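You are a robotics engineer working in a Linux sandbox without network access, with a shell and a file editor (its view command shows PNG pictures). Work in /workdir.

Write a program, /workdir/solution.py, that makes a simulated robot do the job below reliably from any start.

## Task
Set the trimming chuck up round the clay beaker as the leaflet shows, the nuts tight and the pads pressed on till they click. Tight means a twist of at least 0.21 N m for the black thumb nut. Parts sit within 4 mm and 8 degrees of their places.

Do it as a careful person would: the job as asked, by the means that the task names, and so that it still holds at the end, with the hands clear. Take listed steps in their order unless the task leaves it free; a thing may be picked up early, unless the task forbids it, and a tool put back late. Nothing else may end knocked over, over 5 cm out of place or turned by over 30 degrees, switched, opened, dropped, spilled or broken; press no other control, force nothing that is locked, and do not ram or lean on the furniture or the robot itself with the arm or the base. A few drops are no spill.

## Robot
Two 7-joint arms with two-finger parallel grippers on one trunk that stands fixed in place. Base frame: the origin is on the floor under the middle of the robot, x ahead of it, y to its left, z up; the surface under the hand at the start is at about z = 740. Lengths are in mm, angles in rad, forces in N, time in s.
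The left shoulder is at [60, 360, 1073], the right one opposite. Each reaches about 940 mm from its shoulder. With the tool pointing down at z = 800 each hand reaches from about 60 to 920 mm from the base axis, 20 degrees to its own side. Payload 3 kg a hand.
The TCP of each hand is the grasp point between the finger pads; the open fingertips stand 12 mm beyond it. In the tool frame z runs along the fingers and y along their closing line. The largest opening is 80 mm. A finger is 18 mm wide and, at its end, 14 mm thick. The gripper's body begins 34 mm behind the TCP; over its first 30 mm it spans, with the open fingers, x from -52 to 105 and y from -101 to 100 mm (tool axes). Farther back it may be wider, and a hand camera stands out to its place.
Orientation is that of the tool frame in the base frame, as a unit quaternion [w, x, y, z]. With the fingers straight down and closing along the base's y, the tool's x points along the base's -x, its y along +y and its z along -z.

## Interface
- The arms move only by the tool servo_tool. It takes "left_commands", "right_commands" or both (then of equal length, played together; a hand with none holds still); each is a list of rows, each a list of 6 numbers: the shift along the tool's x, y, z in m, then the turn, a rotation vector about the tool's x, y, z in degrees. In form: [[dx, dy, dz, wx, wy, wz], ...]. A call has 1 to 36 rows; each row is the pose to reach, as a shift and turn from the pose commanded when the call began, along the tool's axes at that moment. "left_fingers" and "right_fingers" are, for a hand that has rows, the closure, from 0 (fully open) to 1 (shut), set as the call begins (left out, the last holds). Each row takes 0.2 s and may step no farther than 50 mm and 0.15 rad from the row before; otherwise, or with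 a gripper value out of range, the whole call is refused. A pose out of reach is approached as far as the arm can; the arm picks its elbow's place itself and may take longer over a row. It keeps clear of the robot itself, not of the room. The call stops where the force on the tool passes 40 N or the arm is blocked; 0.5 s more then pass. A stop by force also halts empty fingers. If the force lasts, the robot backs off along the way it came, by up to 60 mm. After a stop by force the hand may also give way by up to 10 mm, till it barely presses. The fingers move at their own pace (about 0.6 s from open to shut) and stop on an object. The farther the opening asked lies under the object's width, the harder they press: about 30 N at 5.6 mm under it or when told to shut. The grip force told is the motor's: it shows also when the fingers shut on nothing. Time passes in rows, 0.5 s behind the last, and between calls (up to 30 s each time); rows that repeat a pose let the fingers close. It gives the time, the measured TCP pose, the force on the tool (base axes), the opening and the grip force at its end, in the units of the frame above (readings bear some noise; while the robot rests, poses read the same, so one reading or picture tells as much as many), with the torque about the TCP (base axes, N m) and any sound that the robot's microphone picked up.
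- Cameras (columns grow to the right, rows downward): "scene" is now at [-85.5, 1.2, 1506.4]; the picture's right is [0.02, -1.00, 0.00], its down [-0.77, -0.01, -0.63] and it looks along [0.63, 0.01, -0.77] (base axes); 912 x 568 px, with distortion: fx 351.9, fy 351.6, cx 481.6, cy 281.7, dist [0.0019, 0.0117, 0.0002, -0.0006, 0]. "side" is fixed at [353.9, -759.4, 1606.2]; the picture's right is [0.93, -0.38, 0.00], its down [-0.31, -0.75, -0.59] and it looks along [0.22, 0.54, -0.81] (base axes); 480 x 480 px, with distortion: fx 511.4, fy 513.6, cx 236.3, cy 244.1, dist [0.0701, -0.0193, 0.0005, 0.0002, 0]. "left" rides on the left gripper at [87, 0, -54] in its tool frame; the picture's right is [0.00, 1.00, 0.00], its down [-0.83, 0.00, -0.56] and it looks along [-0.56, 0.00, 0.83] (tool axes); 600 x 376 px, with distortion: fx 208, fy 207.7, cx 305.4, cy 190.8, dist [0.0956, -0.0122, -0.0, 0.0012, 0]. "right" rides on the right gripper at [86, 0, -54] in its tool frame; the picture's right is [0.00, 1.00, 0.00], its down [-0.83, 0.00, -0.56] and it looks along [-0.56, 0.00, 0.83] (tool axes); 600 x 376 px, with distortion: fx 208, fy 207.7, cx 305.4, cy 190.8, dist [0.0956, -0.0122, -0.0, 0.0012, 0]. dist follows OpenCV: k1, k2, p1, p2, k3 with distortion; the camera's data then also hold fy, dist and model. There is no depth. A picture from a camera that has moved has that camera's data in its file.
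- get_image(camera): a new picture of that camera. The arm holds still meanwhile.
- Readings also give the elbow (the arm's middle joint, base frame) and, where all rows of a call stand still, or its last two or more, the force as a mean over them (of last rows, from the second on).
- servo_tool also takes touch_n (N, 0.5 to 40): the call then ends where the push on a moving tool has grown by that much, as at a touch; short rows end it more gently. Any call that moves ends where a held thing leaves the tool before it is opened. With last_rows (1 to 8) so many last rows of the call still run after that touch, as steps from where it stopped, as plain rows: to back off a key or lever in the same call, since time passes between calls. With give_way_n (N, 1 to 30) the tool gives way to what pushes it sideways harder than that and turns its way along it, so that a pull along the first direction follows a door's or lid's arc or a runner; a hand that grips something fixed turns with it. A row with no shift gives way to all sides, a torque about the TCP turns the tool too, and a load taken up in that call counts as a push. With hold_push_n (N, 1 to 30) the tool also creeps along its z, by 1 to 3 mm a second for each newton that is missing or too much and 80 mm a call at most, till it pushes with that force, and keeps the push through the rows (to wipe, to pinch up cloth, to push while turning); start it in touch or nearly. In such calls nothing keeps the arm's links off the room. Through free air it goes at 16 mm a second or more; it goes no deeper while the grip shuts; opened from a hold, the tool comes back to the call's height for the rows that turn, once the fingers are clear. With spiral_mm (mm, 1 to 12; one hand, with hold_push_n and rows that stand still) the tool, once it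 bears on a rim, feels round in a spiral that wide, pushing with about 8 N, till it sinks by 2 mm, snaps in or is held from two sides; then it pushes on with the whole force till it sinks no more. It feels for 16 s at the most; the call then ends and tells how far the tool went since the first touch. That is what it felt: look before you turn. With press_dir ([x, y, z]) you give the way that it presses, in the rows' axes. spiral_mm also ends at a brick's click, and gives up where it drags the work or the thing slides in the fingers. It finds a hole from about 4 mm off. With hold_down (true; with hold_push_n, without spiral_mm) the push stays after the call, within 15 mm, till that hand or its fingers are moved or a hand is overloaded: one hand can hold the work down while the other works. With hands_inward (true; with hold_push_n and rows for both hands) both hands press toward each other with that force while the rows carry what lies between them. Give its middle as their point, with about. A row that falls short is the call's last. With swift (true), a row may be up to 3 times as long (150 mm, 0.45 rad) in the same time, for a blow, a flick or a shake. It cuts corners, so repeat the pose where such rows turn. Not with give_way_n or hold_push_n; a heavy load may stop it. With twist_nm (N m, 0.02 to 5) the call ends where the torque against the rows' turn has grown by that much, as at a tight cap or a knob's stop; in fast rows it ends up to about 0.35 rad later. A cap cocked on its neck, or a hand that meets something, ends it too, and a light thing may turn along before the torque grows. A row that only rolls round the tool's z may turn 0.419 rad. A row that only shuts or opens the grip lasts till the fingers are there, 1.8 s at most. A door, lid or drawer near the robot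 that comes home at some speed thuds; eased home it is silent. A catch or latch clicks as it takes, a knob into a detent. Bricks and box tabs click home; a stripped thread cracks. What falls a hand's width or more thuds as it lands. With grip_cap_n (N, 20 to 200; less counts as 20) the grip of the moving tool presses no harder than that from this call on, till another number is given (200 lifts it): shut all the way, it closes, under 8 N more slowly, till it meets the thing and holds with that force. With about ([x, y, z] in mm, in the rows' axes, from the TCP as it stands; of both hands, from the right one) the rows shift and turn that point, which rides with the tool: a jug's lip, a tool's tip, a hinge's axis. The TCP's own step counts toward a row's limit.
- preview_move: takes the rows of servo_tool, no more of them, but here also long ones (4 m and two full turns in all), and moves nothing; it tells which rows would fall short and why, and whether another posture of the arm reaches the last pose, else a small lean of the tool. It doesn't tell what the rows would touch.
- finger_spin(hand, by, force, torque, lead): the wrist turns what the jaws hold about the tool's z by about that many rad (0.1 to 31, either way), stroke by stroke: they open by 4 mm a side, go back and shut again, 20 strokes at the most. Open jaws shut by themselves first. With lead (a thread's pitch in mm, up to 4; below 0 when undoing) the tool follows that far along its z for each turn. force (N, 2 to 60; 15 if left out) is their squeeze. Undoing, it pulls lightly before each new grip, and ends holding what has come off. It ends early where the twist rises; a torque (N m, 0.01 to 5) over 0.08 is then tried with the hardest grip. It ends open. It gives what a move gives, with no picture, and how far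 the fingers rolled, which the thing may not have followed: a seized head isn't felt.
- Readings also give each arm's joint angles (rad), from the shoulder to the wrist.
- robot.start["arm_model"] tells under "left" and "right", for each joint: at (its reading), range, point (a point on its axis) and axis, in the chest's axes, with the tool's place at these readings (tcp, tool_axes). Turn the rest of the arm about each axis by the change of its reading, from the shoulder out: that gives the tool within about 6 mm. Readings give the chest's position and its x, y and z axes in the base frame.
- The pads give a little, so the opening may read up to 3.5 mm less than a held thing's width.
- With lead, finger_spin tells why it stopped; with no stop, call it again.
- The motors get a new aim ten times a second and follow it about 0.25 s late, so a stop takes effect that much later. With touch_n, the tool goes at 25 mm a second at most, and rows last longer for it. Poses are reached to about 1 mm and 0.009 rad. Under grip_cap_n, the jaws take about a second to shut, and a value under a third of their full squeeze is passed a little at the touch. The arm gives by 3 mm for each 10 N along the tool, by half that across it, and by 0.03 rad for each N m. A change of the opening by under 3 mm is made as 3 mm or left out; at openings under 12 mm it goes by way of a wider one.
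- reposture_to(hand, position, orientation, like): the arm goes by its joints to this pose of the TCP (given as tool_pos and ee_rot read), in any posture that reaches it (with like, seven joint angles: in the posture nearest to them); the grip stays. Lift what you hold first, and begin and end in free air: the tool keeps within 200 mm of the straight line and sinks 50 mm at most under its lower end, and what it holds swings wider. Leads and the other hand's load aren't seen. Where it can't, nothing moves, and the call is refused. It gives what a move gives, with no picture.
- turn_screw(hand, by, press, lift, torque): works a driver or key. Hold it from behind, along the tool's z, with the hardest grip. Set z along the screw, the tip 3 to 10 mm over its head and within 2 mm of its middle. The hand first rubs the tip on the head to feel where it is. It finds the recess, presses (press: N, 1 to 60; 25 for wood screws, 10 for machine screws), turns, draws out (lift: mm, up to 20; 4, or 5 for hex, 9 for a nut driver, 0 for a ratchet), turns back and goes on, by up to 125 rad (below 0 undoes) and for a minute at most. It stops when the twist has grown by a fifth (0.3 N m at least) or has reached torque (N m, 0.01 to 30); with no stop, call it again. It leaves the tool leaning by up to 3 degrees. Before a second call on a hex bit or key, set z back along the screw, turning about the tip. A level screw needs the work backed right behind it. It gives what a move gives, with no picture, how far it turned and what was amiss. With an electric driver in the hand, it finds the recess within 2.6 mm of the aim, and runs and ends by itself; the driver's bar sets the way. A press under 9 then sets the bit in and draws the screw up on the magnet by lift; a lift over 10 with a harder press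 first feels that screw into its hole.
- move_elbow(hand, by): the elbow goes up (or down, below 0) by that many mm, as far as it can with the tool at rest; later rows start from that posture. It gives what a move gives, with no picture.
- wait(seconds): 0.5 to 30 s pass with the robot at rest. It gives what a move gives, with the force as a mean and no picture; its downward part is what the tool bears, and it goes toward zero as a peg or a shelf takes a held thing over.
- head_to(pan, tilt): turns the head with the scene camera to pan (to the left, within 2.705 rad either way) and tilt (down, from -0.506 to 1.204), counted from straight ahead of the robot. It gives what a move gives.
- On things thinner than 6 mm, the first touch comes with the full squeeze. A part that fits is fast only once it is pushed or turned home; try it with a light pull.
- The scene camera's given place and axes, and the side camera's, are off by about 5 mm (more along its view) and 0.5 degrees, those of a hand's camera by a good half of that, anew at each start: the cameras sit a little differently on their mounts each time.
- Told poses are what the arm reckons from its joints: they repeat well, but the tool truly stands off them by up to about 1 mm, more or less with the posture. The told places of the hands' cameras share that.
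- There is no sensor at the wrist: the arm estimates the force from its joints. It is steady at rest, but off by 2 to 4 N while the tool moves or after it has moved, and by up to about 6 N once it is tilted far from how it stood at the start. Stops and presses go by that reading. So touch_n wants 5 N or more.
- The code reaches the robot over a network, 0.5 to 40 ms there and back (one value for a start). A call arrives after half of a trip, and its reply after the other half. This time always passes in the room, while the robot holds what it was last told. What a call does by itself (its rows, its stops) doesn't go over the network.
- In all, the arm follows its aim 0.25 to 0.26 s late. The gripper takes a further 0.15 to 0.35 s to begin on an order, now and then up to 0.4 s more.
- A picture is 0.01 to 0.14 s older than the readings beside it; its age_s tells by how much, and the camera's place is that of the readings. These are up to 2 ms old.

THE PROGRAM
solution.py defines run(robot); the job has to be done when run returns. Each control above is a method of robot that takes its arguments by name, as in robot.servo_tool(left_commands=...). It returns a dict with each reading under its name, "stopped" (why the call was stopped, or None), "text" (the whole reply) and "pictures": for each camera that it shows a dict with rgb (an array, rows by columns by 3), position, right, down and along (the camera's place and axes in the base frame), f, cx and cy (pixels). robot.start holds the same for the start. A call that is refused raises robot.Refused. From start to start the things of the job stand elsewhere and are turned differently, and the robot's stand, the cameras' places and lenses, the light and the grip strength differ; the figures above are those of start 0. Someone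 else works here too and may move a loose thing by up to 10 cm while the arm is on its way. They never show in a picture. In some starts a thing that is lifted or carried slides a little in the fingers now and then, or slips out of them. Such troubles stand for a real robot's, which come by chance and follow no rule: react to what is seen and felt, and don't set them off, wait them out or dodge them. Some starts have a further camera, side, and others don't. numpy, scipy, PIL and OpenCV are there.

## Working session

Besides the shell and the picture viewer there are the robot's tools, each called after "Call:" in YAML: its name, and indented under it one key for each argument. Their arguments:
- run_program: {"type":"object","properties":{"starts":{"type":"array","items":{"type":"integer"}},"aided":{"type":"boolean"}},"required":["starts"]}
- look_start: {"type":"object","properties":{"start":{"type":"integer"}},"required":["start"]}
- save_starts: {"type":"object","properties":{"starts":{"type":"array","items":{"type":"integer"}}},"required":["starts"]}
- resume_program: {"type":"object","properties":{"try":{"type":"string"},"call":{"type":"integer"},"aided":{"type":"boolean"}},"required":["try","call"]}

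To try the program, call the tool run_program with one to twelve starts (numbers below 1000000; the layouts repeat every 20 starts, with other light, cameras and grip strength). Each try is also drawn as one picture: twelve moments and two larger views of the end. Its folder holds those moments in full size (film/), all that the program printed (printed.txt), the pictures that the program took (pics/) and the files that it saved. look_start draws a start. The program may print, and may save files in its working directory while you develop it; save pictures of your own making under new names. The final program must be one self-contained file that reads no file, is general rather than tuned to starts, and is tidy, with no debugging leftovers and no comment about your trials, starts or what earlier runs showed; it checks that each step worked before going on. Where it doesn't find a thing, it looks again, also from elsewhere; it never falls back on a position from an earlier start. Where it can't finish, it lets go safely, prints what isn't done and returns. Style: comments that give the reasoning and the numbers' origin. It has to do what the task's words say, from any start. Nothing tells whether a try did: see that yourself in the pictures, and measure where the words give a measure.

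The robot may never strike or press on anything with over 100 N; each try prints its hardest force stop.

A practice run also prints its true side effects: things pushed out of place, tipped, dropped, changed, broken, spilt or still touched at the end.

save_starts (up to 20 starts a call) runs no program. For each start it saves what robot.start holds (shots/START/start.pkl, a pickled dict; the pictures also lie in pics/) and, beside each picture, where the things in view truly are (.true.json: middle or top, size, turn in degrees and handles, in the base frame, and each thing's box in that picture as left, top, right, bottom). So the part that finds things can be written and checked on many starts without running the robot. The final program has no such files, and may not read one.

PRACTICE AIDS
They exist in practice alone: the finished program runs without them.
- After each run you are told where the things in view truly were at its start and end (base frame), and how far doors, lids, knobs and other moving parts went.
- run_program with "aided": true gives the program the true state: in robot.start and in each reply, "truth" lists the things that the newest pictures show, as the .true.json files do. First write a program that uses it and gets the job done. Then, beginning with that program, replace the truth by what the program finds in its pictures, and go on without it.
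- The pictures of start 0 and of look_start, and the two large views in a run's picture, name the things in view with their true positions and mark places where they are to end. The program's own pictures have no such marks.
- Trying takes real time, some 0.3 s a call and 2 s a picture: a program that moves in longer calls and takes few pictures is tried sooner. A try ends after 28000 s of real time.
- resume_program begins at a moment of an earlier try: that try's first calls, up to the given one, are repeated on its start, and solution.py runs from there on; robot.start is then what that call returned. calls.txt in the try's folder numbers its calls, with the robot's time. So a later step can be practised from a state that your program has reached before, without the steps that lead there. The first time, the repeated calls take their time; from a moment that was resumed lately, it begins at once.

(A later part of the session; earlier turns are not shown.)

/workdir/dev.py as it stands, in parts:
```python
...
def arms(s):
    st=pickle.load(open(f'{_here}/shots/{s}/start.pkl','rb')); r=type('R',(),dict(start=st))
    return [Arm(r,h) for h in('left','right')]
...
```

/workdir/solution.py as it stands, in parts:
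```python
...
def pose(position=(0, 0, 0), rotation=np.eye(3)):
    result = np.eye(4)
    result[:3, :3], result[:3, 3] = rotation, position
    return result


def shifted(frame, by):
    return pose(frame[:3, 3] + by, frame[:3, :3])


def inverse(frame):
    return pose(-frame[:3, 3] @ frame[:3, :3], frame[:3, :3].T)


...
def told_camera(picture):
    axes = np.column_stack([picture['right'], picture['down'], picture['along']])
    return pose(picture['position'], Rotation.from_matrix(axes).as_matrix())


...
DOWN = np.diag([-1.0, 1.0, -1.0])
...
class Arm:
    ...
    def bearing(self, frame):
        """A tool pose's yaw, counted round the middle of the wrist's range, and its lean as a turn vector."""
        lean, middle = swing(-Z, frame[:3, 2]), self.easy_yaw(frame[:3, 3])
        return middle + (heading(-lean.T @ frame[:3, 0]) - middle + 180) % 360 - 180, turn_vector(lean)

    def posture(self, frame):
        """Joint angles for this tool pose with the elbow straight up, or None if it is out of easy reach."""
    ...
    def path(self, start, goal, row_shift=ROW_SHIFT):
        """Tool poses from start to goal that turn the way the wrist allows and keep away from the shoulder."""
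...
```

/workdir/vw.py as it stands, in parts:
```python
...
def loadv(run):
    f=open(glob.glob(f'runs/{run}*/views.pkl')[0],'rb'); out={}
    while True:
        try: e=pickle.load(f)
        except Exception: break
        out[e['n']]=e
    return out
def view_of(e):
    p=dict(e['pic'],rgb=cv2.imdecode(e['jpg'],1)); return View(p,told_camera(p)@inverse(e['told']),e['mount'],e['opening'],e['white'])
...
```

```bash
cd /workdir && cat src/20_parts.py src/50_finding.py
```

```text
# ----------------------------------------------------------------------------
# The kit and the gripper, as measured in pictures.
# A part's origin is the middle of its foot, and its z points up once it is set up.
# ----------------------------------------------------------------------------

TABLE_TOP, BOARD_TOP, PLATE_TOP = 740.0, 752.0, 780.7
SEAT = 1.3  # parts come to rest this far above the plate's top as the cameras see it
STUD_CIRCLE, STUD_HEIGHT, PIN_HEIGHT = 94.3, 44.5, 30.2
JAW_STUD_HOLE, JAW_POST_HOLE = 22.5, -29.1
STATIONS = [pose(rotation=turn(Z, degrees)) for degrees in (0, 120, 240)]


def lathe(*outline):
    return Shape(Lathe(outline))


def rod(radius, height, at=(0, 0, 0)):
    return Lathe([(0, 0), (radius, 0), (radius, height - 1), (radius - 1, height), (0, height)], at)


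PLATE = Shape(Lathe([(0, -11.4), (120, -11.4), (120, 0), (0, 0)]), rod(4, PIN_HEIGHT),
              *[rod(3.9, STUD_HEIGHT, to_world(station, STUD_CIRCLE * X)) for station in STATIONS],
              *[Block((45.9, side * 15.4, 0), (109.6, side * 18, 5), station) for station in STATIONS for side in (1, -1)],
              spacing=3)


def ramp(value, low, high):
    return np.clip((value - low) / (high - low), 0, 1)


# How well a pixel fits a colour, from 0 to 1. Red and yellow are log ratios of red to green and of green
# to blue, with the plate as white (the bench's wood has about 0.17 and 0.22); light is the log ratio to the wood.
COLOURS = {
    'blue': lambda red, yellow, light: ramp(-yellow, 0.1, 0.3) * ramp(-red, 0, 0.15),
    'red': lambda red, yellow, light: ramp(red, 0.5, 0.7),
    'orange': lambda red, yellow, light: ramp(red, 0.35, 0.5),
    'brass': lambda red, yellow, light: ramp(yellow - red, 0.45, 0.7),
    'tan': lambda red, yellow, light: (ramp(red + yellow, 0.55, 0.72) * ramp(-red, -0.7, -0.55)
                                       * ramp(red - yellow, -0.9, -0.7)),
    'grey': lambda red, yellow, light: ramp(-red - yellow, -0.27, -0.15) * ramp(yellow, -0.25, -0.12),
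    'black': lambda red, yellow, light: COLOURS['grey'](red, yellow, light) * ramp(-light, -0.1, 0.2),
    'white': lambda red, yellow, light: np.maximum(ramp(-red - yellow, -0.42, -0.25) * ramp(light, 0.15, 0.4),
                                                   COLOURS['grey'](red, yellow, light) * ramp(light, -0.5, -0.2)),
}


class Kind:
    """A kind of part. The fingers hold it by a band of heights, where it is widest, with the TCP at one of `grips`."""

    def __init__(self, name, count, colour, shape, width, band, grips, reversible=False):
        self.name, self.count, self.colour, self.shape = name, count, colour, shape
        self.width, self.band, self.grips, self.reversible = width, band, grips, reversible


MAT = Kind('cork mat', 1, 'tan', lathe((4.6, 0), (28.8, 0), (28.8, 11), (4.6, 11)),
           width=58, band=(0, 12), grips=(14,), reversible=True)
CONE = Kind('cone', 1, 'tan', lathe((4.5, 0), (22.5, 0), (22.5, 12), (15.5, 36.8), (4.5, 36.8)),
            width=45, band=(0, 13), grips=(15,))
JAW = Kind('jaw', 3, 'blue',
           Shape(Block((-40.5, -14, 0), (40.5, 14, 17.6), bores=((JAW_POST_HOLE, 5.3), (JAW_STUD_HOLE, 4.6)))),
           width=28, band=(0, 18), grips=(18.5,), reversible=True)
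WASHER = Kind('washer', 3, 'white', lathe((5.1, 0), (12, 0), (12, 3.4), (5.1, 3.4)),
              width=24, band=(0, 4), grips=(10.5, 8), reversible=True)
NUT = Kind('thumb nut', 3, 'black', lathe((3.9, 0), (8.5, 0), (8.5, 5.8), (14.7, 5.8), (14.7, 16.7), (3.9, 16.7)),
           width=29, band=(6, 17), grips=(15,))
POST = Kind('post', 3, 'grey', lathe((0, 0), (3.8, 0), (4.85, 1.2), (4.85, 68.8), (3.8, 70), (0, 70)),
            width=10, band=(1, 69), grips=(58,), reversible=True)
PAD = Kind('pad', 3, 'red',
           lathe((5.5, 0), (10, 0), (11.45, 0.8), (11.45, 21.9), (9.3, 26.1), (0, 26.1), (0, 16), (5.5, 16)),
           width=23, band=(1, 22), grips=(16, 22))
BEAKER = Kind('beaker', 1, 'grey',
              lathe((24.5, 0), (28.8, 0), (28.8, 76), (22, 88), (16.3, 88), (16.3, 82), (0, 82), (0, 76), (24.5, 72)),
              width=57.5, band=(0, 76), grips=(80, 68))
SPINNER = Kind('spinner', 1, 'brass',
               lathe((0, 0), (14.1, 0), (14.1, 16.3), (12.6, 19.4), (7.9, 19.4), (6.5, 17.4), (0, 17.4)),
               width=28, band=(0, 16), grips=(19,))

# The kit's board, round the plate's middle, with the rack for the posts and the pegs for the washers.
BOARD_LOW, BOARD_HIGH = np.array([-180, -370]), np.array([140, 370])
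RACK_HOLES = [(90, y, 0) for y in (-190, -245, -300)]
PEGS = [(15, y, 0) for y in (-170, -220, -270)]
RACK = Shape(Block((70, -324, 0), (110, -166, 22)))
PEG = lathe((0, 0), (7, 0), (7, 12), (3.5, 12), (3.5, 19), (0, 19))
# The leaflet is an A3 card that leans back by 34 degrees; the block is a little larger and steeper.
LEAFLET = Shape(Block((0, -225, 0), (40, 225, 315), pose(rotation=turn(Y, 31))), spacing=50)


@functools.cache
def fingers(opening):
    """Both fingers in the tool frame: the pads, and the shanks that splay out behind them."""
    pieces = ((9, 0, 14, -7, 12), (10, 4, 22, -20, -7), (11, 10, 27, -36, -20))
    return Shape(*[Block((-x, side * (opening / 2 + inner), back), (x, side * (opening / 2 + outer), front))
                   for x, inner, outer, back, front in pieces for side in (1, -1)])


# The gripper's body, the box on its back, the camera, its stalk and the wrist's flange.
HAND = Shape(Block((-24, -102, -60), (24, 102, -34)), Block((-31, -102, -113), (31, 102, -60)),
             Block((-52, -17, -84), (-25, 17, -47)),
             Block((-14, -21, -14), (14, 21, 14), pose((95, 0, -67), turn(Y, -34))),
             Block((-40, -12, -8), (30, 12, 8), pose((62, 0, -82), turn(Y, -25))),
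             Block((-42, -42, -160), (42, 42, -113)))
HAND_SKIN = np.vstack([block.skin(9) for block in HAND.solids])


@functools.cache
def finger_skin(opening):
    return np.vstack([block.skin(4.7) for block in fingers(opening).solids])


def finger_edges(opening):
    """The lines on the finger pads that the hand's own camera sees clearly, as edge samples."""
    lines = (((8.54, 1.5, 9.72), (8.54, 12, 9.72)), ((-8.54, 3, -5.56), (-8.54, 7, -5.56)),
             ((8.54, 9.46, -2.5), (8.54, 9.46, 10.5)), ((-7, 8.2, -5.56), (7, 8.2, -5.56)),
             ((8.54, 14.5, -2.5), (8.54, 14.3, 10.5)))
    ends = [(np.array(line) + opening / 2 * Y) * (1, side, 1) for line in lines for side in (1, -1)]
    return np.vstack([edge_samples(np.linspace(a, b, 10), unit(b - a), X, X, CREASE) for a, b in ends])


# ----------------------------------------------------------------------------
# Finding things
# ----------------------------------------------------------------------------

CELL = 3.0
SURE = 0.52  # a part in plain view scores 0.6 to 0.9; wood grain, shadows and wrong poses stay under 0.5


def level_grid(low, high, height):
    x, y = np.meshgrid(np.arange(low[0], high[0], CELL), np.arange(low[1], high[1], CELL), indexing='ij')
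    return np.stack([x, y, np.full_like(x, height)], -1)


def level_map(grid, views, images, masks):
    """The mean over the views of what their images show at a level grid, and how many views see each cell."""
    total = weight = 0
    for view, image, mask in zip(views, images, masks):
        uv = view.project(grid)
        seen = view.contains(uv) & (sample(mask, uv) == 0)
        total, weight = total + seen * sample(image, uv), weight + seen
    return total / np.maximum(weight, 1), weight


def spots(values, seen, inner, outer, strictness=1.0):
    """How far the values in an inner ring round each cell exceed those in an outer one (pairs of radii)."""
    size = int(outer[1] / CELL)
    radii = CELL * np.hypot(*np.mgrid[-size:size + 1, -size:size + 1])
    means = []
    for start, end in (inner, outer):
        kernel = (radii >= start) & (radii <= end)
        kernel, weight = (kernel / kernel.sum()).astype(np.float32), (seen > 0).astype(np.float32)
        means.append(cv2.filter2D(weight * values.astype(np.float32), -1, kernel)
                     / np.maximum(cv2.filter2D(weight, -1, kernel), 0.5))
    return means[0] - strictness * means[1]


def peaks(grid, values, apart, least):
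    """The grid's places with the highest values, highest first."""
    values = values.copy()
    while values.max() > least:
        place = grid[np.unravel_index(values.argmax(), values.shape)]
        yield place
        values[np.linalg.norm(grid - place, axis=-1) < apart] = least


def find_plate(views, low, high):
    """The plate is a disc that gives more blue light than the wood round it. Gives how well it fits, and it."""
    grid = level_grid(np.subtract(low, 160), np.add(high, 160), PLATE_TOP)
    blues = [np.log(view.rgb[..., 2] + np.float32(6)) for view in views]
    values, seen = level_map(grid, views, [blue - np.median(blue) for blue in blues],
                             [view.cover(view.screens, 3) for view in views])
    inside = ((grid[..., :2] >= low) & (grid[..., :2] <= high)).all(-1)
    found = []
    for place in itertools.islice(peaks(grid, inside * spots(values, seen, (100, 119), (121, 140)), 40, 0.02), 3):
        plate = fit(Body(PLATE, pose(place)), views, springs((9, 9, 0.01), 0.01), reaches=(7, 5, 3), coarse=True)
        turns = [Body(PLATE, plate.frame @ pose(rotation=turn(Z, yaw))) for yaw in range(-60, 60, 3)]
        plate = max(turns, key=lambda body: agreement(body, views, coarse=True, slack=2))
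        plate = fit(plate, views, springs((5, 5, 0.01), (0.01, 0.01, 3)), reaches=(3, 2), coarse=True)
        found.append((agreement(plate, views, coarse=True, slack=2), plate))
    return max(found, key=lambda pair: pair[0], default=(0, None))


def white_of(view, plate):
    """The colour of the bare plate in this camera, as gains of red, green and blue."""
    points = to_world(plate.frame, level_grid((-70, -70), (70, 70), 0))
    colour = np.median(sample(view.rgb, view.project(points)).reshape(-1, 3), 0)
    return colour / colour[1]


def largest_patch(mask):
    labels, count = ndimage.label(ndimage.binary_opening(mask, iterations=3))
    return labels == 1 + np.bincount(labels.ravel(), minlength=2)[1:].argmax()


class Bench:
    """What is known of the things on the bench."""

    def __init__(self, plate):
        self.plate, self.loose, self.fitted = plate, [], []
        self.board = pose((*plate.frame[:2, 3], BOARD_TOP), turn(Z, heading(plate.frame[:3, 0])))
        self.floors = [Body(Shape(Block((-2000, -2000, 0), (2000, 2000, TABLE_TOP))), np.eye(4)),
                       Body(Shape(Block((*BOARD_LOW, -12), (*BOARD_HIGH, 0))), self.board)]
        self.holders = [Body(RACK, self.board)] + [Body(PEG, self.board @ pose(at)) for at in PEGS]
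        self.bystanders = []

    def things(self, *without):
        """All that can hide a part."""
        return [body for body in [self.plate, *self.holders, *self.loose, *self.fitted] if body not in without]

    def obstacles(self, *without):
        return self.floors + self.bystanders + self.things(*without)

    def missing(self, kind):
        return kind.count - sum(body.kind is kind for body in self.loose + self.fitted)

    def move_plate(self, frame):
        """The plate lies loose, and what is fitted goes with it."""
        for body in self.fitted:
            body.frame = frame @ inverse(self.plate.frame) @ body.frame
        self.plate.frame = frame

    def note_bystanders(self, scene):
        """Finds the cloth and the leaflet in the scene camera's view."""
        middle = self.board[:2, 3]
        grid = level_grid(middle + (-200, -600), middle + (350, 750), TABLE_TOP + 2)
        uv = scene.project(grid)
        cloth = largest_patch(sample(scene.likeness('orange'), uv) > 0.5)
        if cloth.sum() * CELL ** 2 > 100 ** 2:
            self.bystanders.append(Body(Shape(Heap(grid, cloth, slope=0.7)), np.eye(4)))
        # The leaflet's foot is the near border of the large white or grey patch behind the board.
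        paper = np.maximum(sample(scene.likeness('grey'), uv), sample(scene.likeness('white'), uv)) > 0.5
        paper = largest_patch(paper & (grid[..., 0] > middle[0] + BOARD_HIGH[0]) & (np.abs(grid[..., 1] - middle[1]) < 550))
        columns = np.flatnonzero(paper.any(0))
        foot = pose(to_world(self.board, (BOARD_HIGH[0] + 10, -240, TABLE_TOP - BOARD_TOP)))
        if len(columns) * CELL > 300:
            x, y, _ = grid[paper.argmax(0)[columns], columns].T
            slope, intercept = stats.siegelslopes(x, y)
            along = y[np.abs(slope * y + intercept - x) < 8]
            centre = (along.min() + along.max()) / 2
            foot = pose((slope * centre + intercept, centre, TABLE_TOP), turn(Z, -np.degrees(np.arctan(slope))))
        self.bystanders.append(Body(LEAFLET, foot))

    def ground(self, points):
        """The height of the plate, a peg's shoulder, the board or the table under the points."""
        xy = to_local(self.board, points)[..., :2]
        on_plate = np.linalg.norm(to_local(self.plate.frame, points)[..., :2], axis=-1) < 120
        on_peg = np.any([np.linalg.norm(xy - at[:2], axis=-1) < 7 for at in PEGS], 0)
        on_board = ((xy > BOARD_LOW) & (xy < BOARD_HIGH)).all(-1)
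        return np.select([on_plate, on_peg, on_board], [PLATE_TOP + SEAT, BOARD_TOP + 12, BOARD_TOP], TABLE_TOP)

    def gap(self, body):
        """How far the body floats over the ground."""
        points = to_world(body.frame, body.shape.edges(coarse=True)[:, :3])
        return np.min(points[:, 2] - self.ground(points))

    def rested(self, kind, place, rotation):
        """A part turned so, with its middle over the place, on the ground."""
        body = Body(kind.shape, pose(place - rotation @ kind.shape.middle, rotation), kind)
        body.frame[2, 3] -= self.gap(body)
        return body

    def guesses(self, kind, place):
        """The ways in which a part may rest here: upright, tilted over the board's edge, lying or upside down."""
        around = place + 0.8 * kind.shape.radius * np.array([X, Y, -X, -Y])
        drop = (self.ground(around).max() - self.ground(around)) @ unit(around - place)
        tilts = [turn(unit(np.cross(Z, drop)), tilt) for tilt in (0, 12, 24)] if np.linalg.norm(drop) > 1 else [np.eye(3)]
        if kind is JAW:
            rotations = [tilt @ turn(Z, yaw) for tilt in tilts + [turn(X, 0)] for yaw in range(0, 180, 10)]
            rotations += [turn(Z, yaw) @ turn(X, 90) for yaw in range(0, 180, 10)]
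        else:
            sideways = {NUT: (65, 90), MAT: (), WASHER: (), CONE: (105,)}.get(kind, (90,))
            rotations = tilts + [turn(Z, yaw) @ turn(Y, tilt) for tilt in sideways for yaw in range(0, 360, 15)]
            rotations += [] if kind.reversible else [turn(Y, 180)]
        return [self.rested(kind, place, rotation) for rotation in rotations]


def reversed_pose(body, axis):
    """The body turned by half a turn about one of its axes, through its middle."""
    flip = turn(axis, 180)
    return Body(body.shape, body.frame @ pose(body.shape.middle - flip @ body.shape.middle, flip), body.kind)


class Search:
    """The search for one kind of part in some views, among other things that are known."""

    def __init__(self, bench, kind, views, others):
        self.bench, self.kind, self.views, self.others = bench, kind, views, others
        # Known things are blanked out, except that a part of another colour shows up on the plate.
        blanked = [body for body in others if body is not bench.plate or kind.colour in ('grey', 'white')]
        self.masks = {view: view.cover(blanked + view.screens, 1) for view in views}

    def places(self, low, high):
        """Patches of the kind's colour and about its size."""
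        shape, colour = self.kind.shape, self.kind.colour
        grid = level_grid(low, high, 0)
        grid[..., 2] = np.maximum(self.bench.ground(grid), BOARD_TOP - 6) + min(shape.high[2], self.kind.width) / 2
        values, seen = level_map(grid, self.views, [view.likeness(colour) for view in self.views], self.masks.values())
        scores = spots(values, seen, (0, self.kind.width / 2), (shape.radius, shape.radius + 12), 1.5)
        return (place for place in peaks(grid, scores, shape.radius, 0.08)
                if all(body.distance(place[None])[0] > 0 for body in self.bench.bystanders))

    def patches(self, body, view):
        """In a window round the body: the pixels of its outline, and those of its colour in or near that."""
        inside = view.cover([body])
        x, y, width, height = cv2.boundingRect(inside)
        rim = 2 + min(width, height) // 4
        window = np.s_[max(y - rim, 0):y + height + rim, max(x - rim, 0):x + width + rim]
        free, near = 1 - self.masks[view][window], cv2.dilate(inside[window], np.ones((2 * rim + 1,) * 2))
        return np.float32(inside[window] * free), view.likeness(self.kind.colour)[window] * free * near

    def overlap(self, body, views):
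        """Intersection over union of the two patches."""
        patches = [self.patches(body, view) for view in views]
        return sum(np.sum(a * b) for a, b in patches) / (sum(np.sum(np.maximum(a, b)) for a, b in patches) + 20)

    def centred(self, body, views):
        """The body, slid over the ground till the middles of the two patches meet."""
        for _ in range(6):
            rows, offsets = [1e-3 * np.eye(2)], [np.zeros(2)]
            for view in views:
                moments = [cv2.moments(patch) for patch in self.patches(body, view)]
                if min(m['m00'] for m in moments) > 10:
                    outline, colour = (np.array([m['m10'], m['m01']]) / m['m00'] for m in moments)
                    rows.append(np.transpose(view.project(body.middle + [X, Y]) - view.project(body.middle)))
                    offsets.append(colour - outline)
            step = np.linalg.lstsq(np.vstack(rows), np.concatenate(offsets), rcond=None)[0]
            body = self.bench.rested(self.kind, body.middle + (*step, 0), body.frame[:3, :3])
            if np.linalg.norm(step) < 1:
                break
        return body

    def score(self, body, views):
        """Edges and colour count alike. A part is unlikely to float, to sink into the ground or to stand on its head."""
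        doubt = 0.15 * ramp(abs(self.bench.gap(body)), 1.5, 8) + 0.08 * (body.axis[2] < -0.7)
        return (agreement(body, views, self.others, coarse=True) + self.overlap(body, views)) / 2 - doubt

    def best_views(self, place, count=3):
        def worth(view):
            uv = view.project(place + self.kind.shape.radius * np.array([X, Y, -X, -Y, 0 * Z]))
            return np.mean(view.contains(uv) & (sample(self.masks[view], uv) == 0)) / np.linalg.norm(view.eye - place)
        return [view for view in sorted(self.views, key=worth, reverse=True)[:count] if worth(view) > 0]

    def refined(self, body, views, reaches=(4, 3, 2, 1.3)):
        return fit(body, views, springs((5, 5, 1.5), 8), self.others, reaches, coarse=True)

    def part_at(self, place, also=()):
        """How well the part's likeliest pose near the place fits, and the part in that pose."""
        views = self.best_views(place)
        for _ in range(2):
            guesses = sorted(self.bench.guesses(self.kind, place), key=lambda body: -self.overlap(body, views))
            upright = next(body for body in guesses if body.axis[2] > 0.99)
            guesses = [self.centred(body, views) for body in dict.fromkeys([upright, *guesses[:5]])]
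            place = max(guesses, key=lambda body: self.overlap(body, views)).middle
        best = max([self.refined(body, views) for body in [*also, *guesses]], key=lambda body: self.score(body, views))
        if self.kind is JAW or not self.kind.reversible and abs(best.axis[2]) < 0.7:
            bodies = [best, self.refined(reversed_pose(best, Z if self.kind is JAW else X), views, (2, 1.3))]
            best = max(bodies, key=lambda body: self.score(body, views))
        return self.score(best, views), best

    def part_within(self, low, high, ruled_out=()):
        """The same for the likeliest part in a stretch of the bench."""
        best = 0, None
        places = (place for place in self.places(low, high) if all(np.linalg.norm(place - at) > 20 for at in ruled_out))
        for place in itertools.islice(places, 5):
            best = max(best, self.part_at(place), key=lambda pair: pair[0])
            if best[0] > SURE + 0.1:
                break
        return best

    def measured(self, body):
        """The part, fitted finely. If it stands about upright with its middle borne, it stands quite upright."""
        views, ground = self.best_views(body.middle), self.bench.ground(body.middle + 3 * np.array([X, Y, -X, -Y]))
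        if body.axis[2] < 0 and self.kind.reversible:
            body = reversed_pose(body, X)
        free = fit(body, views, springs((2, 2, 1), 4), self.others, reaches=(1.5, 1))
        if angle(free.axis, Z) < 10 and np.ptp(ground) == 0 and abs(free.frame[2, 3] - ground[0]) < 4:
            level = Body(body.shape, pose((*free.frame[:2, 3], ground[0]), swing(free.axis, Z) @ free.frame[:3, :3]), self.kind)
            return fit(level, views, springs((2, 2, 0.1), (0.05, 0.05, 3)), self.others, reaches=(1.5, 1, 1))
        return free
```

```bash
cd /workdir && export OMP_NUM_THREADS=1 OPENBLAS_NUM_THREADS=1 && cat > tmp/j6.py <<'E'
import sys; sys.path.insert(0,'/workdir')
from vw import *
V=loadv('015_start6'); A=arms(6)
for n in (763,775,778,785):
    v=view_of(V[n]); a=A[1]; print(n,v.tool[:3,3],v.tool[:3,2],a.bearing(v.tool),a.posture(v.tool))
t=shifted(view_of(V[785]).tool,20*Z)
for p in a.path(t,pose((380,-580,1050),DOWN))[::2]: print(p[:3,3],a.posture(p))
t0=shifted(view_of(V[763]).tool,110*Z); t1=shifted(view_of(V[775]).tool,43*Z)
print()
for p in a.path(t0,t1)[::2]: print(p[:3,3],a.posture(p))
# lowest joint 6 over all pictures of all runs
for r in sorted(glob.glob('runs/01[45]_*')):
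    s=int(r.split('start')[1]); A=arms(s); W=loadv(r[5:]+'/..'*0 if 0 else r[5:]) ; q=[]
    for e in W.values():
        j=A[e['side']=='right'].posture(told_camera(e['pic'])@inverse(e['told']))
        if j is not None: q.append(j[5])
    print(r,np.sort(q)[:8])
E
python tmp/j6.py
cat > tmp/e4.py <<'E'
def run(robot):
    s=robot.start
    print({k:s[k] for k in s if k.startswith('right')})
    r=robot.servo_tool(right_commands=[[0,0,0,0,0,0]]); print(r['text'])
E
cp solution.py tmp/solution_keep.py; cp tmp/e4.py solution.py
```

```text
763 [ 521.42 -414.38  792.07] [ 0.48  0.6  -0.64] (np.float64(-128.12433349748875), array([ 39.34, -31.02,   0.  ])) [-0.39  0.4   0.08  2.45  1.66  0.78  0.37]
775 [666.08  55.91 858.68] [ 0.62  0.15 -0.77] (np.float64(13.602284266378234), array([  9.25, -38.74,   0.  ])) [ 0.75  0.73 -0.25  1.74 -1.15  0.08  1.5 ]
778 [667.1   55.93 847.03] [ 0.62  0.14 -0.77] (np.float64(13.0428331042541), array([  8.88, -38.32,   0.  ])) [ 0.76  0.76 -0.26  1.73 -1.13  0.08  1.51]
785 [666.46  55.76 858.88] [ 0.62  0.15 -0.77] (np.float64(12.84563269643354), array([  9.11, -38.71,   0.  ])) [ 0.75  0.73 -0.25  1.74 -1.15  0.09  1.51]
[650.54  20.44 888.39] [ 0.69  0.59 -0.21  1.9  -1.09  0.09  1.4 ]
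[618.71 -50.2  907.4 ] [ 0.58  0.4  -0.17  2.15 -0.98  0.06  1.22]
[ 586.88 -120.84  926.41] [ 0.41  0.22 -0.06  2.38 -0.7   0.06  0.88]
[ 555.06 -191.48  945.43] [ 0.31  0.03 -0.01  2.57 -0.23  0.12  0.39]
[ 523.23 -262.12  964.44] [ 0.21 -0.15  0.    2.69  0.03  0.26  0.07]
[ 491.4  -332.76  983.45] [ 0.06 -0.31  0.    2.75  0.11  0.44 -0.12]
[ 459.57 -403.4  1002.47] [-0.13 -0.43  0.    2.76  0.11  0.63 -0.27]
[ 430.92 -475.02 1021.48] [-0.32 -0.48  0.    2.72  0.09  0.81 -0.41]
[ 400.3  -547.09 1040.49] [-0.51 -0.47  0.    2.64  0.03  0.95 -0.54]

[ 528.   -393.    902.05] [-0.28  0.07  0.05  2.57  1.53  0.75  0.56]
[ 541.15 -350.25  902.02] [-0.14  0.07  0.05  2.55  1.67  0.63  0.32]
[ 554.3  -307.49  901.98] [-0.    0.09  0.06  2.52  1.8   0.51  0.07]
[ 567.45 -264.74  901.95] [ 0.11  0.14  0.08  2.45  1.93  0.39 -0.19]
[ 580.6  -221.99  901.91] [ 0.13  0.2   0.17  2.35  2.07  0.26 -0.48]
[ 593.75 -179.24  901.88] [-0.31  0.39  0.5   2.52 -0.39 -0.42  1.5 ]
[ 606.9  -136.48  901.84] [ 0.05  0.39  0.26  2.45 -0.23 -0.4   1.28]
[620.05 -93.73 901.81] [ 0.37  0.42  0.06  2.36 -0.04 -0.34  1.01]
[633.2  -50.98 901.77] [ 0.67  0.47 -0.16  2.25  0.09 -0.27  0.79]
[646.35  -8.22 901.73] [ 0.93  0.57 -0.43  2.11 -0.21 -0.18  0.96]
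[659.5   34.53 901.7 ] [ 0.72  0.6  -0.24  1.86 -1.09  0.06  1.51]
runs/014_start14 [0.27 0.31 0.31 0.33 0.33 0.36 0.37 0.37]
runs/015_start0 [0.24 0.24 0.27 0.27 0.29 0.29 0.34 0.35]
runs/015_start1 [0.21 0.23 0.24 0.25 0.26 0.31 0.32 0.33]
runs/015_start12 [0.21 0.23 0.24 0.25 0.26 0.31 0.32 0.33]
runs/015_start13 [0.18 0.29 0.33 0.33 0.33 0.34 0.34 0.36]
runs/015_start17 [0.03 0.12 0.27 0.35 0.35 0.46 0.46 0.46]
runs/015_start19 [0.32 0.33 0.36 0.43 0.43 0.44 0.45 0.45]
runs/015_start6 [0.05 0.08 0.08 0.09 0.26 0.36 0.37 0.4 ]
runs/015_start7 [-0.14 -0.11 -0.11  0.36  0.36  0.4   0.44  0.45]
```

Call:
resume_program:
  try: "015_start6"
  call: 786
  aided: true

```text
start 6: the program ran to its end; ended at 1240 s after 1 calls; force stops 1, the hardest at 40 N; side effects: none; picture: runs/016_start6/film.png
truly, at the start (base frame, mm): chuck plate middle [715.0, -25.0, 789.0], turned -90.0 degrees; chuck jaw middle [802.0, 147.0, 761.0], turned -159.0 degrees; nylon washer middle [730.0, -195.0, 766.0], turned -90.0 degrees; steel chuck post middle [805.0, -215.0, 787.0], turned -90.0 degrees; chuck jaw middle [711.0, 260.0, 761.0], turned -170.0 degrees; nylon washer middle [730.0, -245.0, 766.0], turned -90.0 degrees; steel chuck post middle [805.0, -270.0, 787.0], turned -90.0 degrees; chuck jaw middle [781.0, 313.0, 761.0], turned 171.0 degrees; nylon washer middle [730.0, -295.0, 766.0], turned -90.0 degrees; steel chuck post middle [805.0, -325.0, 787.0], turned -90.0 degrees; cork mat middle [610.0, 186.0, 758.0], turned 101.0 degrees; wooden centring cone middle [563.0, 336.0, 771.0], turned -97.0 degrees; upturned clay beaker middle [658.0, 382.0, 784.0], turned -107.0 degrees; brass trimming spinner middle [570.0, 60.0, 762.0], turned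 -90.0 degrees; black thumb nut middle [557.0, -125.0, 760.0], turned 56.0 degrees; rubber pad middle [564.0, -29.0, 765.0], turned 180.0 degrees
truly, at the end (base frame, mm): chuck plate middle [714.0, -26.0, 789.0], turned -91.0 degrees; chuck jaw middle [679.0, 38.0, 791.0], turned 119.0 degrees; nylon washer middle [668.0, 57.0, 802.0], turned -91.0 degrees; steel chuck post middle [805.0, -215.0, 787.0], turned -90.0 degrees; chuck jaw middle [786.0, -26.0, 791.0], turned -1.0 degrees; nylon washer middle [666.0, -106.0, 802.0], turned -46.0 degrees; steel chuck post middle [805.0, -270.0, 787.0], turned -90.0 degrees; chuck jaw middle [678.0, -88.0, 791.0], turned -121.0 degrees; nylon washer middle [809.0, -26.0, 802.0], turned -113.0 degrees; steel chuck post middle [805.0, -325.0, 787.0], turned -90.0 degrees; cork mat middle [715.0, -26.0, 788.0], turned 107.0 degrees; wooden centring cone middle [714.0, -25.0, 813.0], turned -98.0 degrees; upturned clay beaker middle [658.0, 382.0, 784.0], turned -107.0 degrees; brass trimming spinner middle [570.0, 60.0, 762.0], turned -90.0 degrees; black thumb nut middle [808.0, -27.0, 812.0], turned 38.0 degrees; rubber pad middle [564.0, -29.0, 765.0], turned 180.0 degrees
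{'right_tool_pos': [666.6, 55.2, 877.8], 'right_ee_rot': [0.337, -0.106, 0.935, 0.04], 'right_force': [0.4, -1.7, -1.9], 'right_torque': [0.11, 0.02, -0.01], 'right_opening': 54.2, 'right_gripper_force': 0.1, 'right_joint angles': [0.712, 0.953, 0.089, 1.161, 2.32, -0.545, -2.012], 'right_elbow': [286.0, -155.0, 1189.0], "right joints allow a turn about the tool's z of": [4.363, -1.745]}
t: 1240.0
left_tool_pos: [382.8, 582.1, 1048.2]
left_ee_rot: [-0.001, 0.0, 1.0, -0.004]
left_force: [-1.3, -1.6, -1.1]
left_mean force: [-1.37, -1.6, -1.1]
left_torque: [0.31, -0.29, 0.07]
left_opening: 53.0
left_gripper_force: 0.0
left_joint angles: [-0.314, -0.466, -0.278, 2.587, -0.14, 1.016, -0.49]
left_elbow: [-15.0, 359.0, 1391.0]
right_tool_pos: [666.8, 55.6, 878.2]
right_ee_rot: [0.337, -0.106, 0.935, 0.04]
right_force: [0.1, -1.6, -1.5]
right_mean force: [0.09, -1.57, -1.57]
right_torque: [0.09, 0.03, -0.01]
right_opening: 54.2
right_gripper_force: 0.1
right_joint angles: [0.712, 0.955, 0.091, 1.159, 2.32, -0.546, -2.012]
right_elbow: [285.9, -155.1, 1187.8]
right joints allow a turn about the tool's z of: [4.363, -1.745]
chest position: [-0.1, -0.0, 1073.1]
chest axes: [[1.0, 0.0, 0.0], [0.0, 1.0, 0.0], [0.0, 0.0, 1.0]]
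head pan, tilt: [0.0, 0.883]
stops so far: 1, the hardest at 40 N
```

```bash
cd /workdir && cp tmp/solution_keep.py solution.py; for s in 1 13 17; do echo == $s; awk '/> put .* beaker@/{c++} c>0' runs/015_start$s/log.txt | awk '/> put .* beaker@.*79[34]/{f=1} f' | grep -E "put|hold|chuck|spiral|confirm|= |fingers" | grep -v "take\|inspect\|move_toward" | cut -c1-210 | sed 's/ F / F/; s/  */ /g' | head -30; done
```

```text
== 1
1025 > put left beaker@[713.8 25.8 794. ] 
1030 chuck plate [-0.4 -0.3 -0.2 0. 0. -0.2] a0.78
1030 hold [-0.7 0.2 2.6 -0.4 0.1 0. ] a0.63 truth [-0.4 -0.9 -0.3] tilt 0.1/0
1033 chuck plate [ 0. -0.1 0.1 0. -0. 0. ] a0.77
1033 hold [-0.1 0. 0. -0.1 -0. 0. ] a0.64 truth [-0.3 -1.1 0.2] tilt 0.2/0
1035 . servo l 29 t1714 [713.9 26.9 888.4] F[-0.1 0.5 -1.4] Tz0.04 w56.4 y-123.38 {'hold_push_n': 7} 
1036 . servo l 35 t1732 [716.5 28.1 876.3] F[-3.6 2.7 8.6] Tz-0.07 w56.1 y-122.36 {'hold_push_n': 8, 'spiral_mm': 3} ['the left tool went since the first touch: [2.3, 1.5, -0.9]']
1037 . servo l 1 t1733 [716.7 28.1 876.2] F[0. 1.2 0.5] Tz-0.03 w66.0 y-122.26 {'left_fingers': 0.18} 
1039 > confirm left beaker@[713.4 25.3 793.9]
1040 . servo l 2 t1737 [716.5 28.5 906.1] F[ 0.8 1.2 -0.2] Tz-0.11 w79.9 y-122.77 {'left_fingers': 0.0} 
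1041 chuck plate [ 0.1 0.1 0.1 0. -0. -0. ] a0.68
1041 = beaker[711.7 26.9 838.1] t0 0.61@794 0.26@798 0.21@801 0.19@805
1041 = beaker[711.7 26.9 838.1] t0
1043 . servo l 11 t1742 [566.7 90.7 916.2] F[-0.7 2.2 1.3] Tz0.07 w39.9 y-36.83 {'left_fingers': 0.5} 
1050 . servo l 1 t1750 [567.5 90.2 771.9] F[1.2 3.1 1.9] Tz0.06 w28.1 y-36.83 {'grip_cap_n': 200, 'left_fingers': 1.0} 
1051 > put left spinner@[711.9 27. 876.1] 
1056 chuck plate [ 0.3 -0.1 -0.1 -0. 0. 0.1] a0.68 beaker [ 0.3 0.1 0.2 -0.2 -0.1 0.1] a0.64
1056 hold [-0.1 -0. 0.1 0. 0.5 0. ] a0.62 truth [ 1. -0.9 -0. ] tilt 0.7/0
1059 chuck plate [-0.3 0.2 -0.1 -0. 0. 0. ] a0.66 beaker [-0.2 -0. 0.1 -0.2 -0.1 0. ] a0.69
1059 hold [-0.2 0. 0.1 0. -0.1 0. ] a0.63 truth [ 0.9 -0.7 0.1] tilt 0.2/0
1061 . servo l 10 t1761 [711.8 26.9 896.1] F[-1.7 2.5 6.1] Tz0.06 w28.1 y-36.83 {'hold_push_n': 7} 
1062 . servo l 1 t1763 [711.7 26.9 896. ] F[-0.7 1.8 0.8] Tz0.07 w36.0 y-36.83 {'left_fingers': 0.55} 
1063 > confirm left spinner@[711.8 27.4 876.4]
1064 . servo l 2 t1766 [711.4 27.1 922.4] F[0.3 1.1 0.7] Tz-0.10 w53.1 y-36.83 {'left_fingers': 0.34} 
1065 chuck plate [ 0.2 -0.2 -0.1 -0. 0. -0. ] a0.69
1065 = spinner[711.6 27.3 885.9] t0 0.57@876 0.27@880 0.22@883
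1065 = spinner[711.6 27.3 885.9] t0
== 13
1012 > put left beaker@[615.8 -74.3 793.5] 
1018 chuck plate [-0.1 -0.5 0.2 -0. 0. -0. ] a0.80
1018 hold [-1.4 0.1 1.1 -0.1 0.1 0.1] a0.61 truth [ 1.8 -1. 0.5] tilt 0.7/2
1021 chuck plate [ 0.2 0.2 0.2 -0. -0. -0.1] a0.78
1021 hold [-0.1 0. 0.1 0. 0. -0. ] a0.62 truth [ 1.6 -0.2 0.2] tilt 0.2/2
1023 . servo l 29 t1662 [613.4 -74.4 897.8] F[ 1.8 0.8 -0.6] Tz-0.06 w57.0 y-6.93 {'hold_push_n': 7} 
1024 . servo l 35 t1680 [613.5 -74.3 875.6] F[3.9 1.7 7.5] Tz-0.23 w57.0 y-6.26 {'hold_push_n': 8, 'spiral_mm': 3} ['the left tool went since the first touch: [-0.6, 0.0, -2.6]']
1025 . servo l 1 t1682 [613.7 -74.3 875.6] F[2.5 2. 1.5] Tz-0.16 w65.9 y-6.09 {'left_fingers': 0.18} 
1027 > confirm left beaker@[615.9 -74.6 793.9]
1028 . servo l 2 t1685 [612.2 -73.5 906.6] F[1.3 0.8 0.6] Tz-0.36 w79.9 y-5.62 {'left_fingers': 0.0} 
1029 chuck plate [ 0.1 0.2 0.3 -0. 0. -0.1] a0.39
1029 = beaker[614.6 -74.6 837.7] t0 0.54@794 0.27@798 0.25@801 0.27@805
1029 = beaker[614.6 -74.6 837.7] t0
1033 . servo r 17 t1698 [463.7 35.7 865.1] F[0.6 0.2 2. ] Tz0.06 w40.0 y-238.51 {'right_fingers': 0.5} 
1040 . servo r 1 t1704 [461.2 36.2 771.8] F[-0.1 1.5 1.3] Tz0.01 w27.8 y-238.66 {'grip_cap_n': 200, 'right_fingers': 1.0} 
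1041 > put right spinner@[614.6 -74.6 875.7] 
1046 chuck plate [-0.5 0.2 -0.4 -0. -0. 0.1] a0.75 beaker [-1.7 0.9 -0.1 0.4 0.3 0.1] a0.62
1046 hold [-0.1 0.2 -0.1 -0. 0.3 -0. ] a0.56 truth [-0.9 0.6 -0.1] tilt 0.2/0
1049 chuck plate [ 0.1 0.2 0.2 -0. -0. 0. ] a0.75 beaker [ 0.1 0.2 0.4 -0. -0. 0. ] a0.68
1049 hold [-0.1 -0. 0.1 -0. -0.1 -0. ] a0.59 truth [-0.9 0.6 0.1] tilt 0.1/0
1051 . servo r 10 t1717 [613.7 -73.3 895.6] F[-0.5 -0.5 6.4] Tz-0.07 w27.8 y-240.00 {'hold_push_n': 7} 
1052 . servo r 1 t1718 [613.7 -73.3 895.6] F[ 0. -0.2 2. ] Tz-0.05 w35.9 y-240.00 {'right_fingers': 0.55} 
1053 > confirm right spinner@[613.3 -73.8 876. ]
1054 . servo r 2 t1721 [613. -73.4 924.2] F[-0.1 1.1 1. ] Tz-0.07 w52.9 y-239.90 {'right_fingers': 0.34} 
1055 chuck plate [ 0. -0. -0. -0. -0. -0.] a0.74
1055 = spinner[613.9 -73.8 885.7] t0 0.61@876 0.30@879 0.27@883
1055 = spinner[613.9 -73.8 885.7] t0
== 17
1001 > put left beaker@[714.8 -23.9 794.1] 
1006 chuck plate [ 0.5 -0.7 -0.2 -0. 0. 0.3] a0.76
1006 hold [-0.1 0.2 -0.2 -0.4 0.1 0. ] a0.68 truth [-0.1 0.3 0.5] tilt 0.5/1
1009 chuck plate [ 0.1 0.2 -0.1 -0. 0. -0. ] a0.76
1009 hold [-0. 0. 0. -0.1 -0. 0. ] a0.67 truth [0.3 0.8 0.1] tilt 0.1/0
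1011 . servo l 29 t1669 [716.1 -23.9 891.8] F[-0.7 0.6 0.7] Tz-0.01 w56.5 y57.23 {'hold_push_n': 7} 
1012 . servo l 35 t1687 [718. -25.9 873.1] F[-1.2 2.7 6.8] Tz-0.05 w56.5 y57.23 {'hold_push_n': 8, 'spiral_mm': 3} ['the left tool went since the first touch: [1.6, -0.9, -0.7]']
1013 . servo l 1 t1688 [718. -25.9 873.2] F[-0.1 -0.4 0.2] Tz-0.06 w65.3 y57.23 {'left_fingers': 0.18} 
1014 > confirm left beaker@[715.5 -24.4 793.7]
1015 . servo l 2 t1691 [716.8 -26.6 899.4] F[-1.1 -1.3 -0.8] Tz-0.16 w80.0 y58.15 {'left_fingers': 0.0} 
1016 chuck plate [-0. -0. 0.3 -0. 0. -0. ] a0.70
1016 = beaker[717.7 -25.7 838.2] t0 0.63@794 0.24@798 0.38@801 0.22@805
1016 = beaker[717.7 -25.7 838.2] t0
1018 . servo l 5 t1696 [569.8 61.2 915.3] F[-1.2 -1.1 2.3] Tz-0.01 w39.9 y50.41 {'left_fingers': 0.5} 
1025 . servo l 1 t1703 [570.2 61.4 771.3] F[-0.6 -0.7 1.3] Tz0.03 w27.7 y50.41 {'grip_cap_n': 200, 'left_fingers': 1.0} 
1026 > put left spinner@[717.7 -25.6 876.2] 
1031 chuck plate [-0. 0. -0. -0. -0. -0.1] a0.76 beaker [ 0.2 0.1 0.3 0.2 -0.3 -0.1] a0.67
1031 hold [ 0.1 -0.1 -0.1 0. 0.1 -0. ] a0.63 truth [0.3 1.1 0.3] tilt 0.2/0
1034 chuck plate [-0. 0.1 0. -0. 0. -0. ] a0.76 beaker [ 0. 0.1 0.1 0.1 -0. -0. ] a0.71
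1034 hold [-0.1 -0. 0.1 -0. 0. -0. ] a0.63 truth [0.6 1.4 0.3] tilt 0.2/0
1036 . servo l 10 t1715 [718. -25.8 895.2] F[-1.9 2.3 6.1] Tz0.00 w27.7 y50.41 {'hold_push_n': 7} 
1037 . servo l 1 t1716 [718. -25.8 895.2] F[-0.7 1.4 1.3] Tz0.01 w35.7 y50.41 {'left_fingers': 0.55} 
1038 > confirm left spinner@[717.7 -25.7 876.6]
1039 . servo l 2 t1719 [717.8 -25.9 921.7] F[-0.9 -0.2 -0.8] Tz-0.22 w52.7 y50.93 {'left_fingers': 0.34} 
1040 chuck plate [ 0.2 -0.3 -0.2 -0. 0. 0.1] a0.76
1040 = spinner[717.6 -26.3 885.7] t0 0.70@876 0.29@880 0.28@883
1040 = spinner[717.6 -26.3 885.7] t0
```

```bash
cd /workdir && for s in 0 1 7 12 13 17 19; do echo == $s; grep -B1 "spiral_mm" runs/015_start$s/log.txt | grep -v "^--" | sed -E "s/.*servo . [0-9]+ t[0-9]+ (\[[^]]*\]) F (\[[^]]*\]).* w([0-9.]+).*first touch: (\[[^]]*\]).*/   -> \4 w\3/; s/.*servo . [0-9]+ t[0-9]+ (\[[^]]*\]) F (\[[^]]*\]).*/\1 F\2/" | paste - - ; done
```

```text
== 0
== 1
[786.   25.3 816.3] F[2.1 1.7 0.6]	   -> [1.4, 0.1, -2.5] w27.4
[678.7  87.5 812.3] F[0.7 0.5 0.8]	   -> [-1.9, 0.6, -0.6] w27.4
[686.6 -23.5 820.8] F[-1.   1.7  8.2]	   -> [-1.2, -0.4, -19.4] w27.4
[667.  107.7 834.9] F[-3.2 -2.6  7.7]	   -> [-1.3, -0.3, -21.8] w22.4
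[713.9  26.9 888.4] F[-0.1  0.5 -1.4]	   -> [2.3, 1.5, -0.9] w56.1
== 7
[787.  -74.4 811.5] F[ 1.7 -1.2  0.7]	   -> [-1.0, -0.4, -0.1] w27.1
[ 678.1 -137.3  817. ] F[0.4 0.8 0.7]	   -> [-0.3, 1.7, 0.0] w27.1
[671.5   0.7 818.9] F[ 0.2 -1.5  0.8]	   -> [-0.6, -0.7, -0.1] w27.5
== 12
[586.2 -24.9 811.6] F[0.5 0.3 0.5]	   -> [1.3, -0.5, -0.2] w27.4
[480.4 -87.5 820.1] F[-3.4  1.5  6.3]	   -> [-1.0, 0.5, -19.4] w27.4
[478.8  38.4 816.6] F[ 0.6 -0.6  0.8]	   -> [-0.7, -1.4, -0.1] w27.4
== 13
[614.8 -74.8 812.9] F[0.  1.4 2.9]	   -> [-0.8, -1.2, -0.3] w56.2
[ 579.4 -136.3  820.3] F[ 1.1 -1.1  0.9]	   -> [0.4, 0.2, -0.2] w27.4
[572.4  -0.2 821.6] F[ 1.5 -0.5  6.7]	   -> [0.5, -0.3, -14.7] w27.4
[ 567.9 -156.1  823.8] F[ 0.3 -0.2  2.8]	   -> [1.2, 1.1, 0.1] w22.9
[567.4   6.1 821.5] F[5.6 0.6 3.6]	   -> [0.7, 1.2, -0.2] w22.6
[ 593.9 -110.   847.6] F[1.7 1.7 2.9]	   -> [-1.8, -2.2, -0.9] w10.0
[613.4 -74.4 897.8] F[ 1.8  0.8 -0.6]	   -> [-0.6, 0.0, -2.6] w57.0
== 17
[678.7 -86.9 814.2] F[ 0.7 -0.4  0.4]	   -> [-0.9, -0.1, 0.0] w27.3
[716.1 -23.9 891.8] F[-0.7  0.6  0.7]	   -> [1.6, -0.9, -0.7] w56.5
== 19
[621.5 152.2 821.6] F[-0.3  0.3  7.4]	   -> [0.0, -0.8, -19.5] w27.7
[617.4  -5.7 821.1] F[-2.   1.2  3. ]	   -> [1.2, 0.4, -0.1] w22.2
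```

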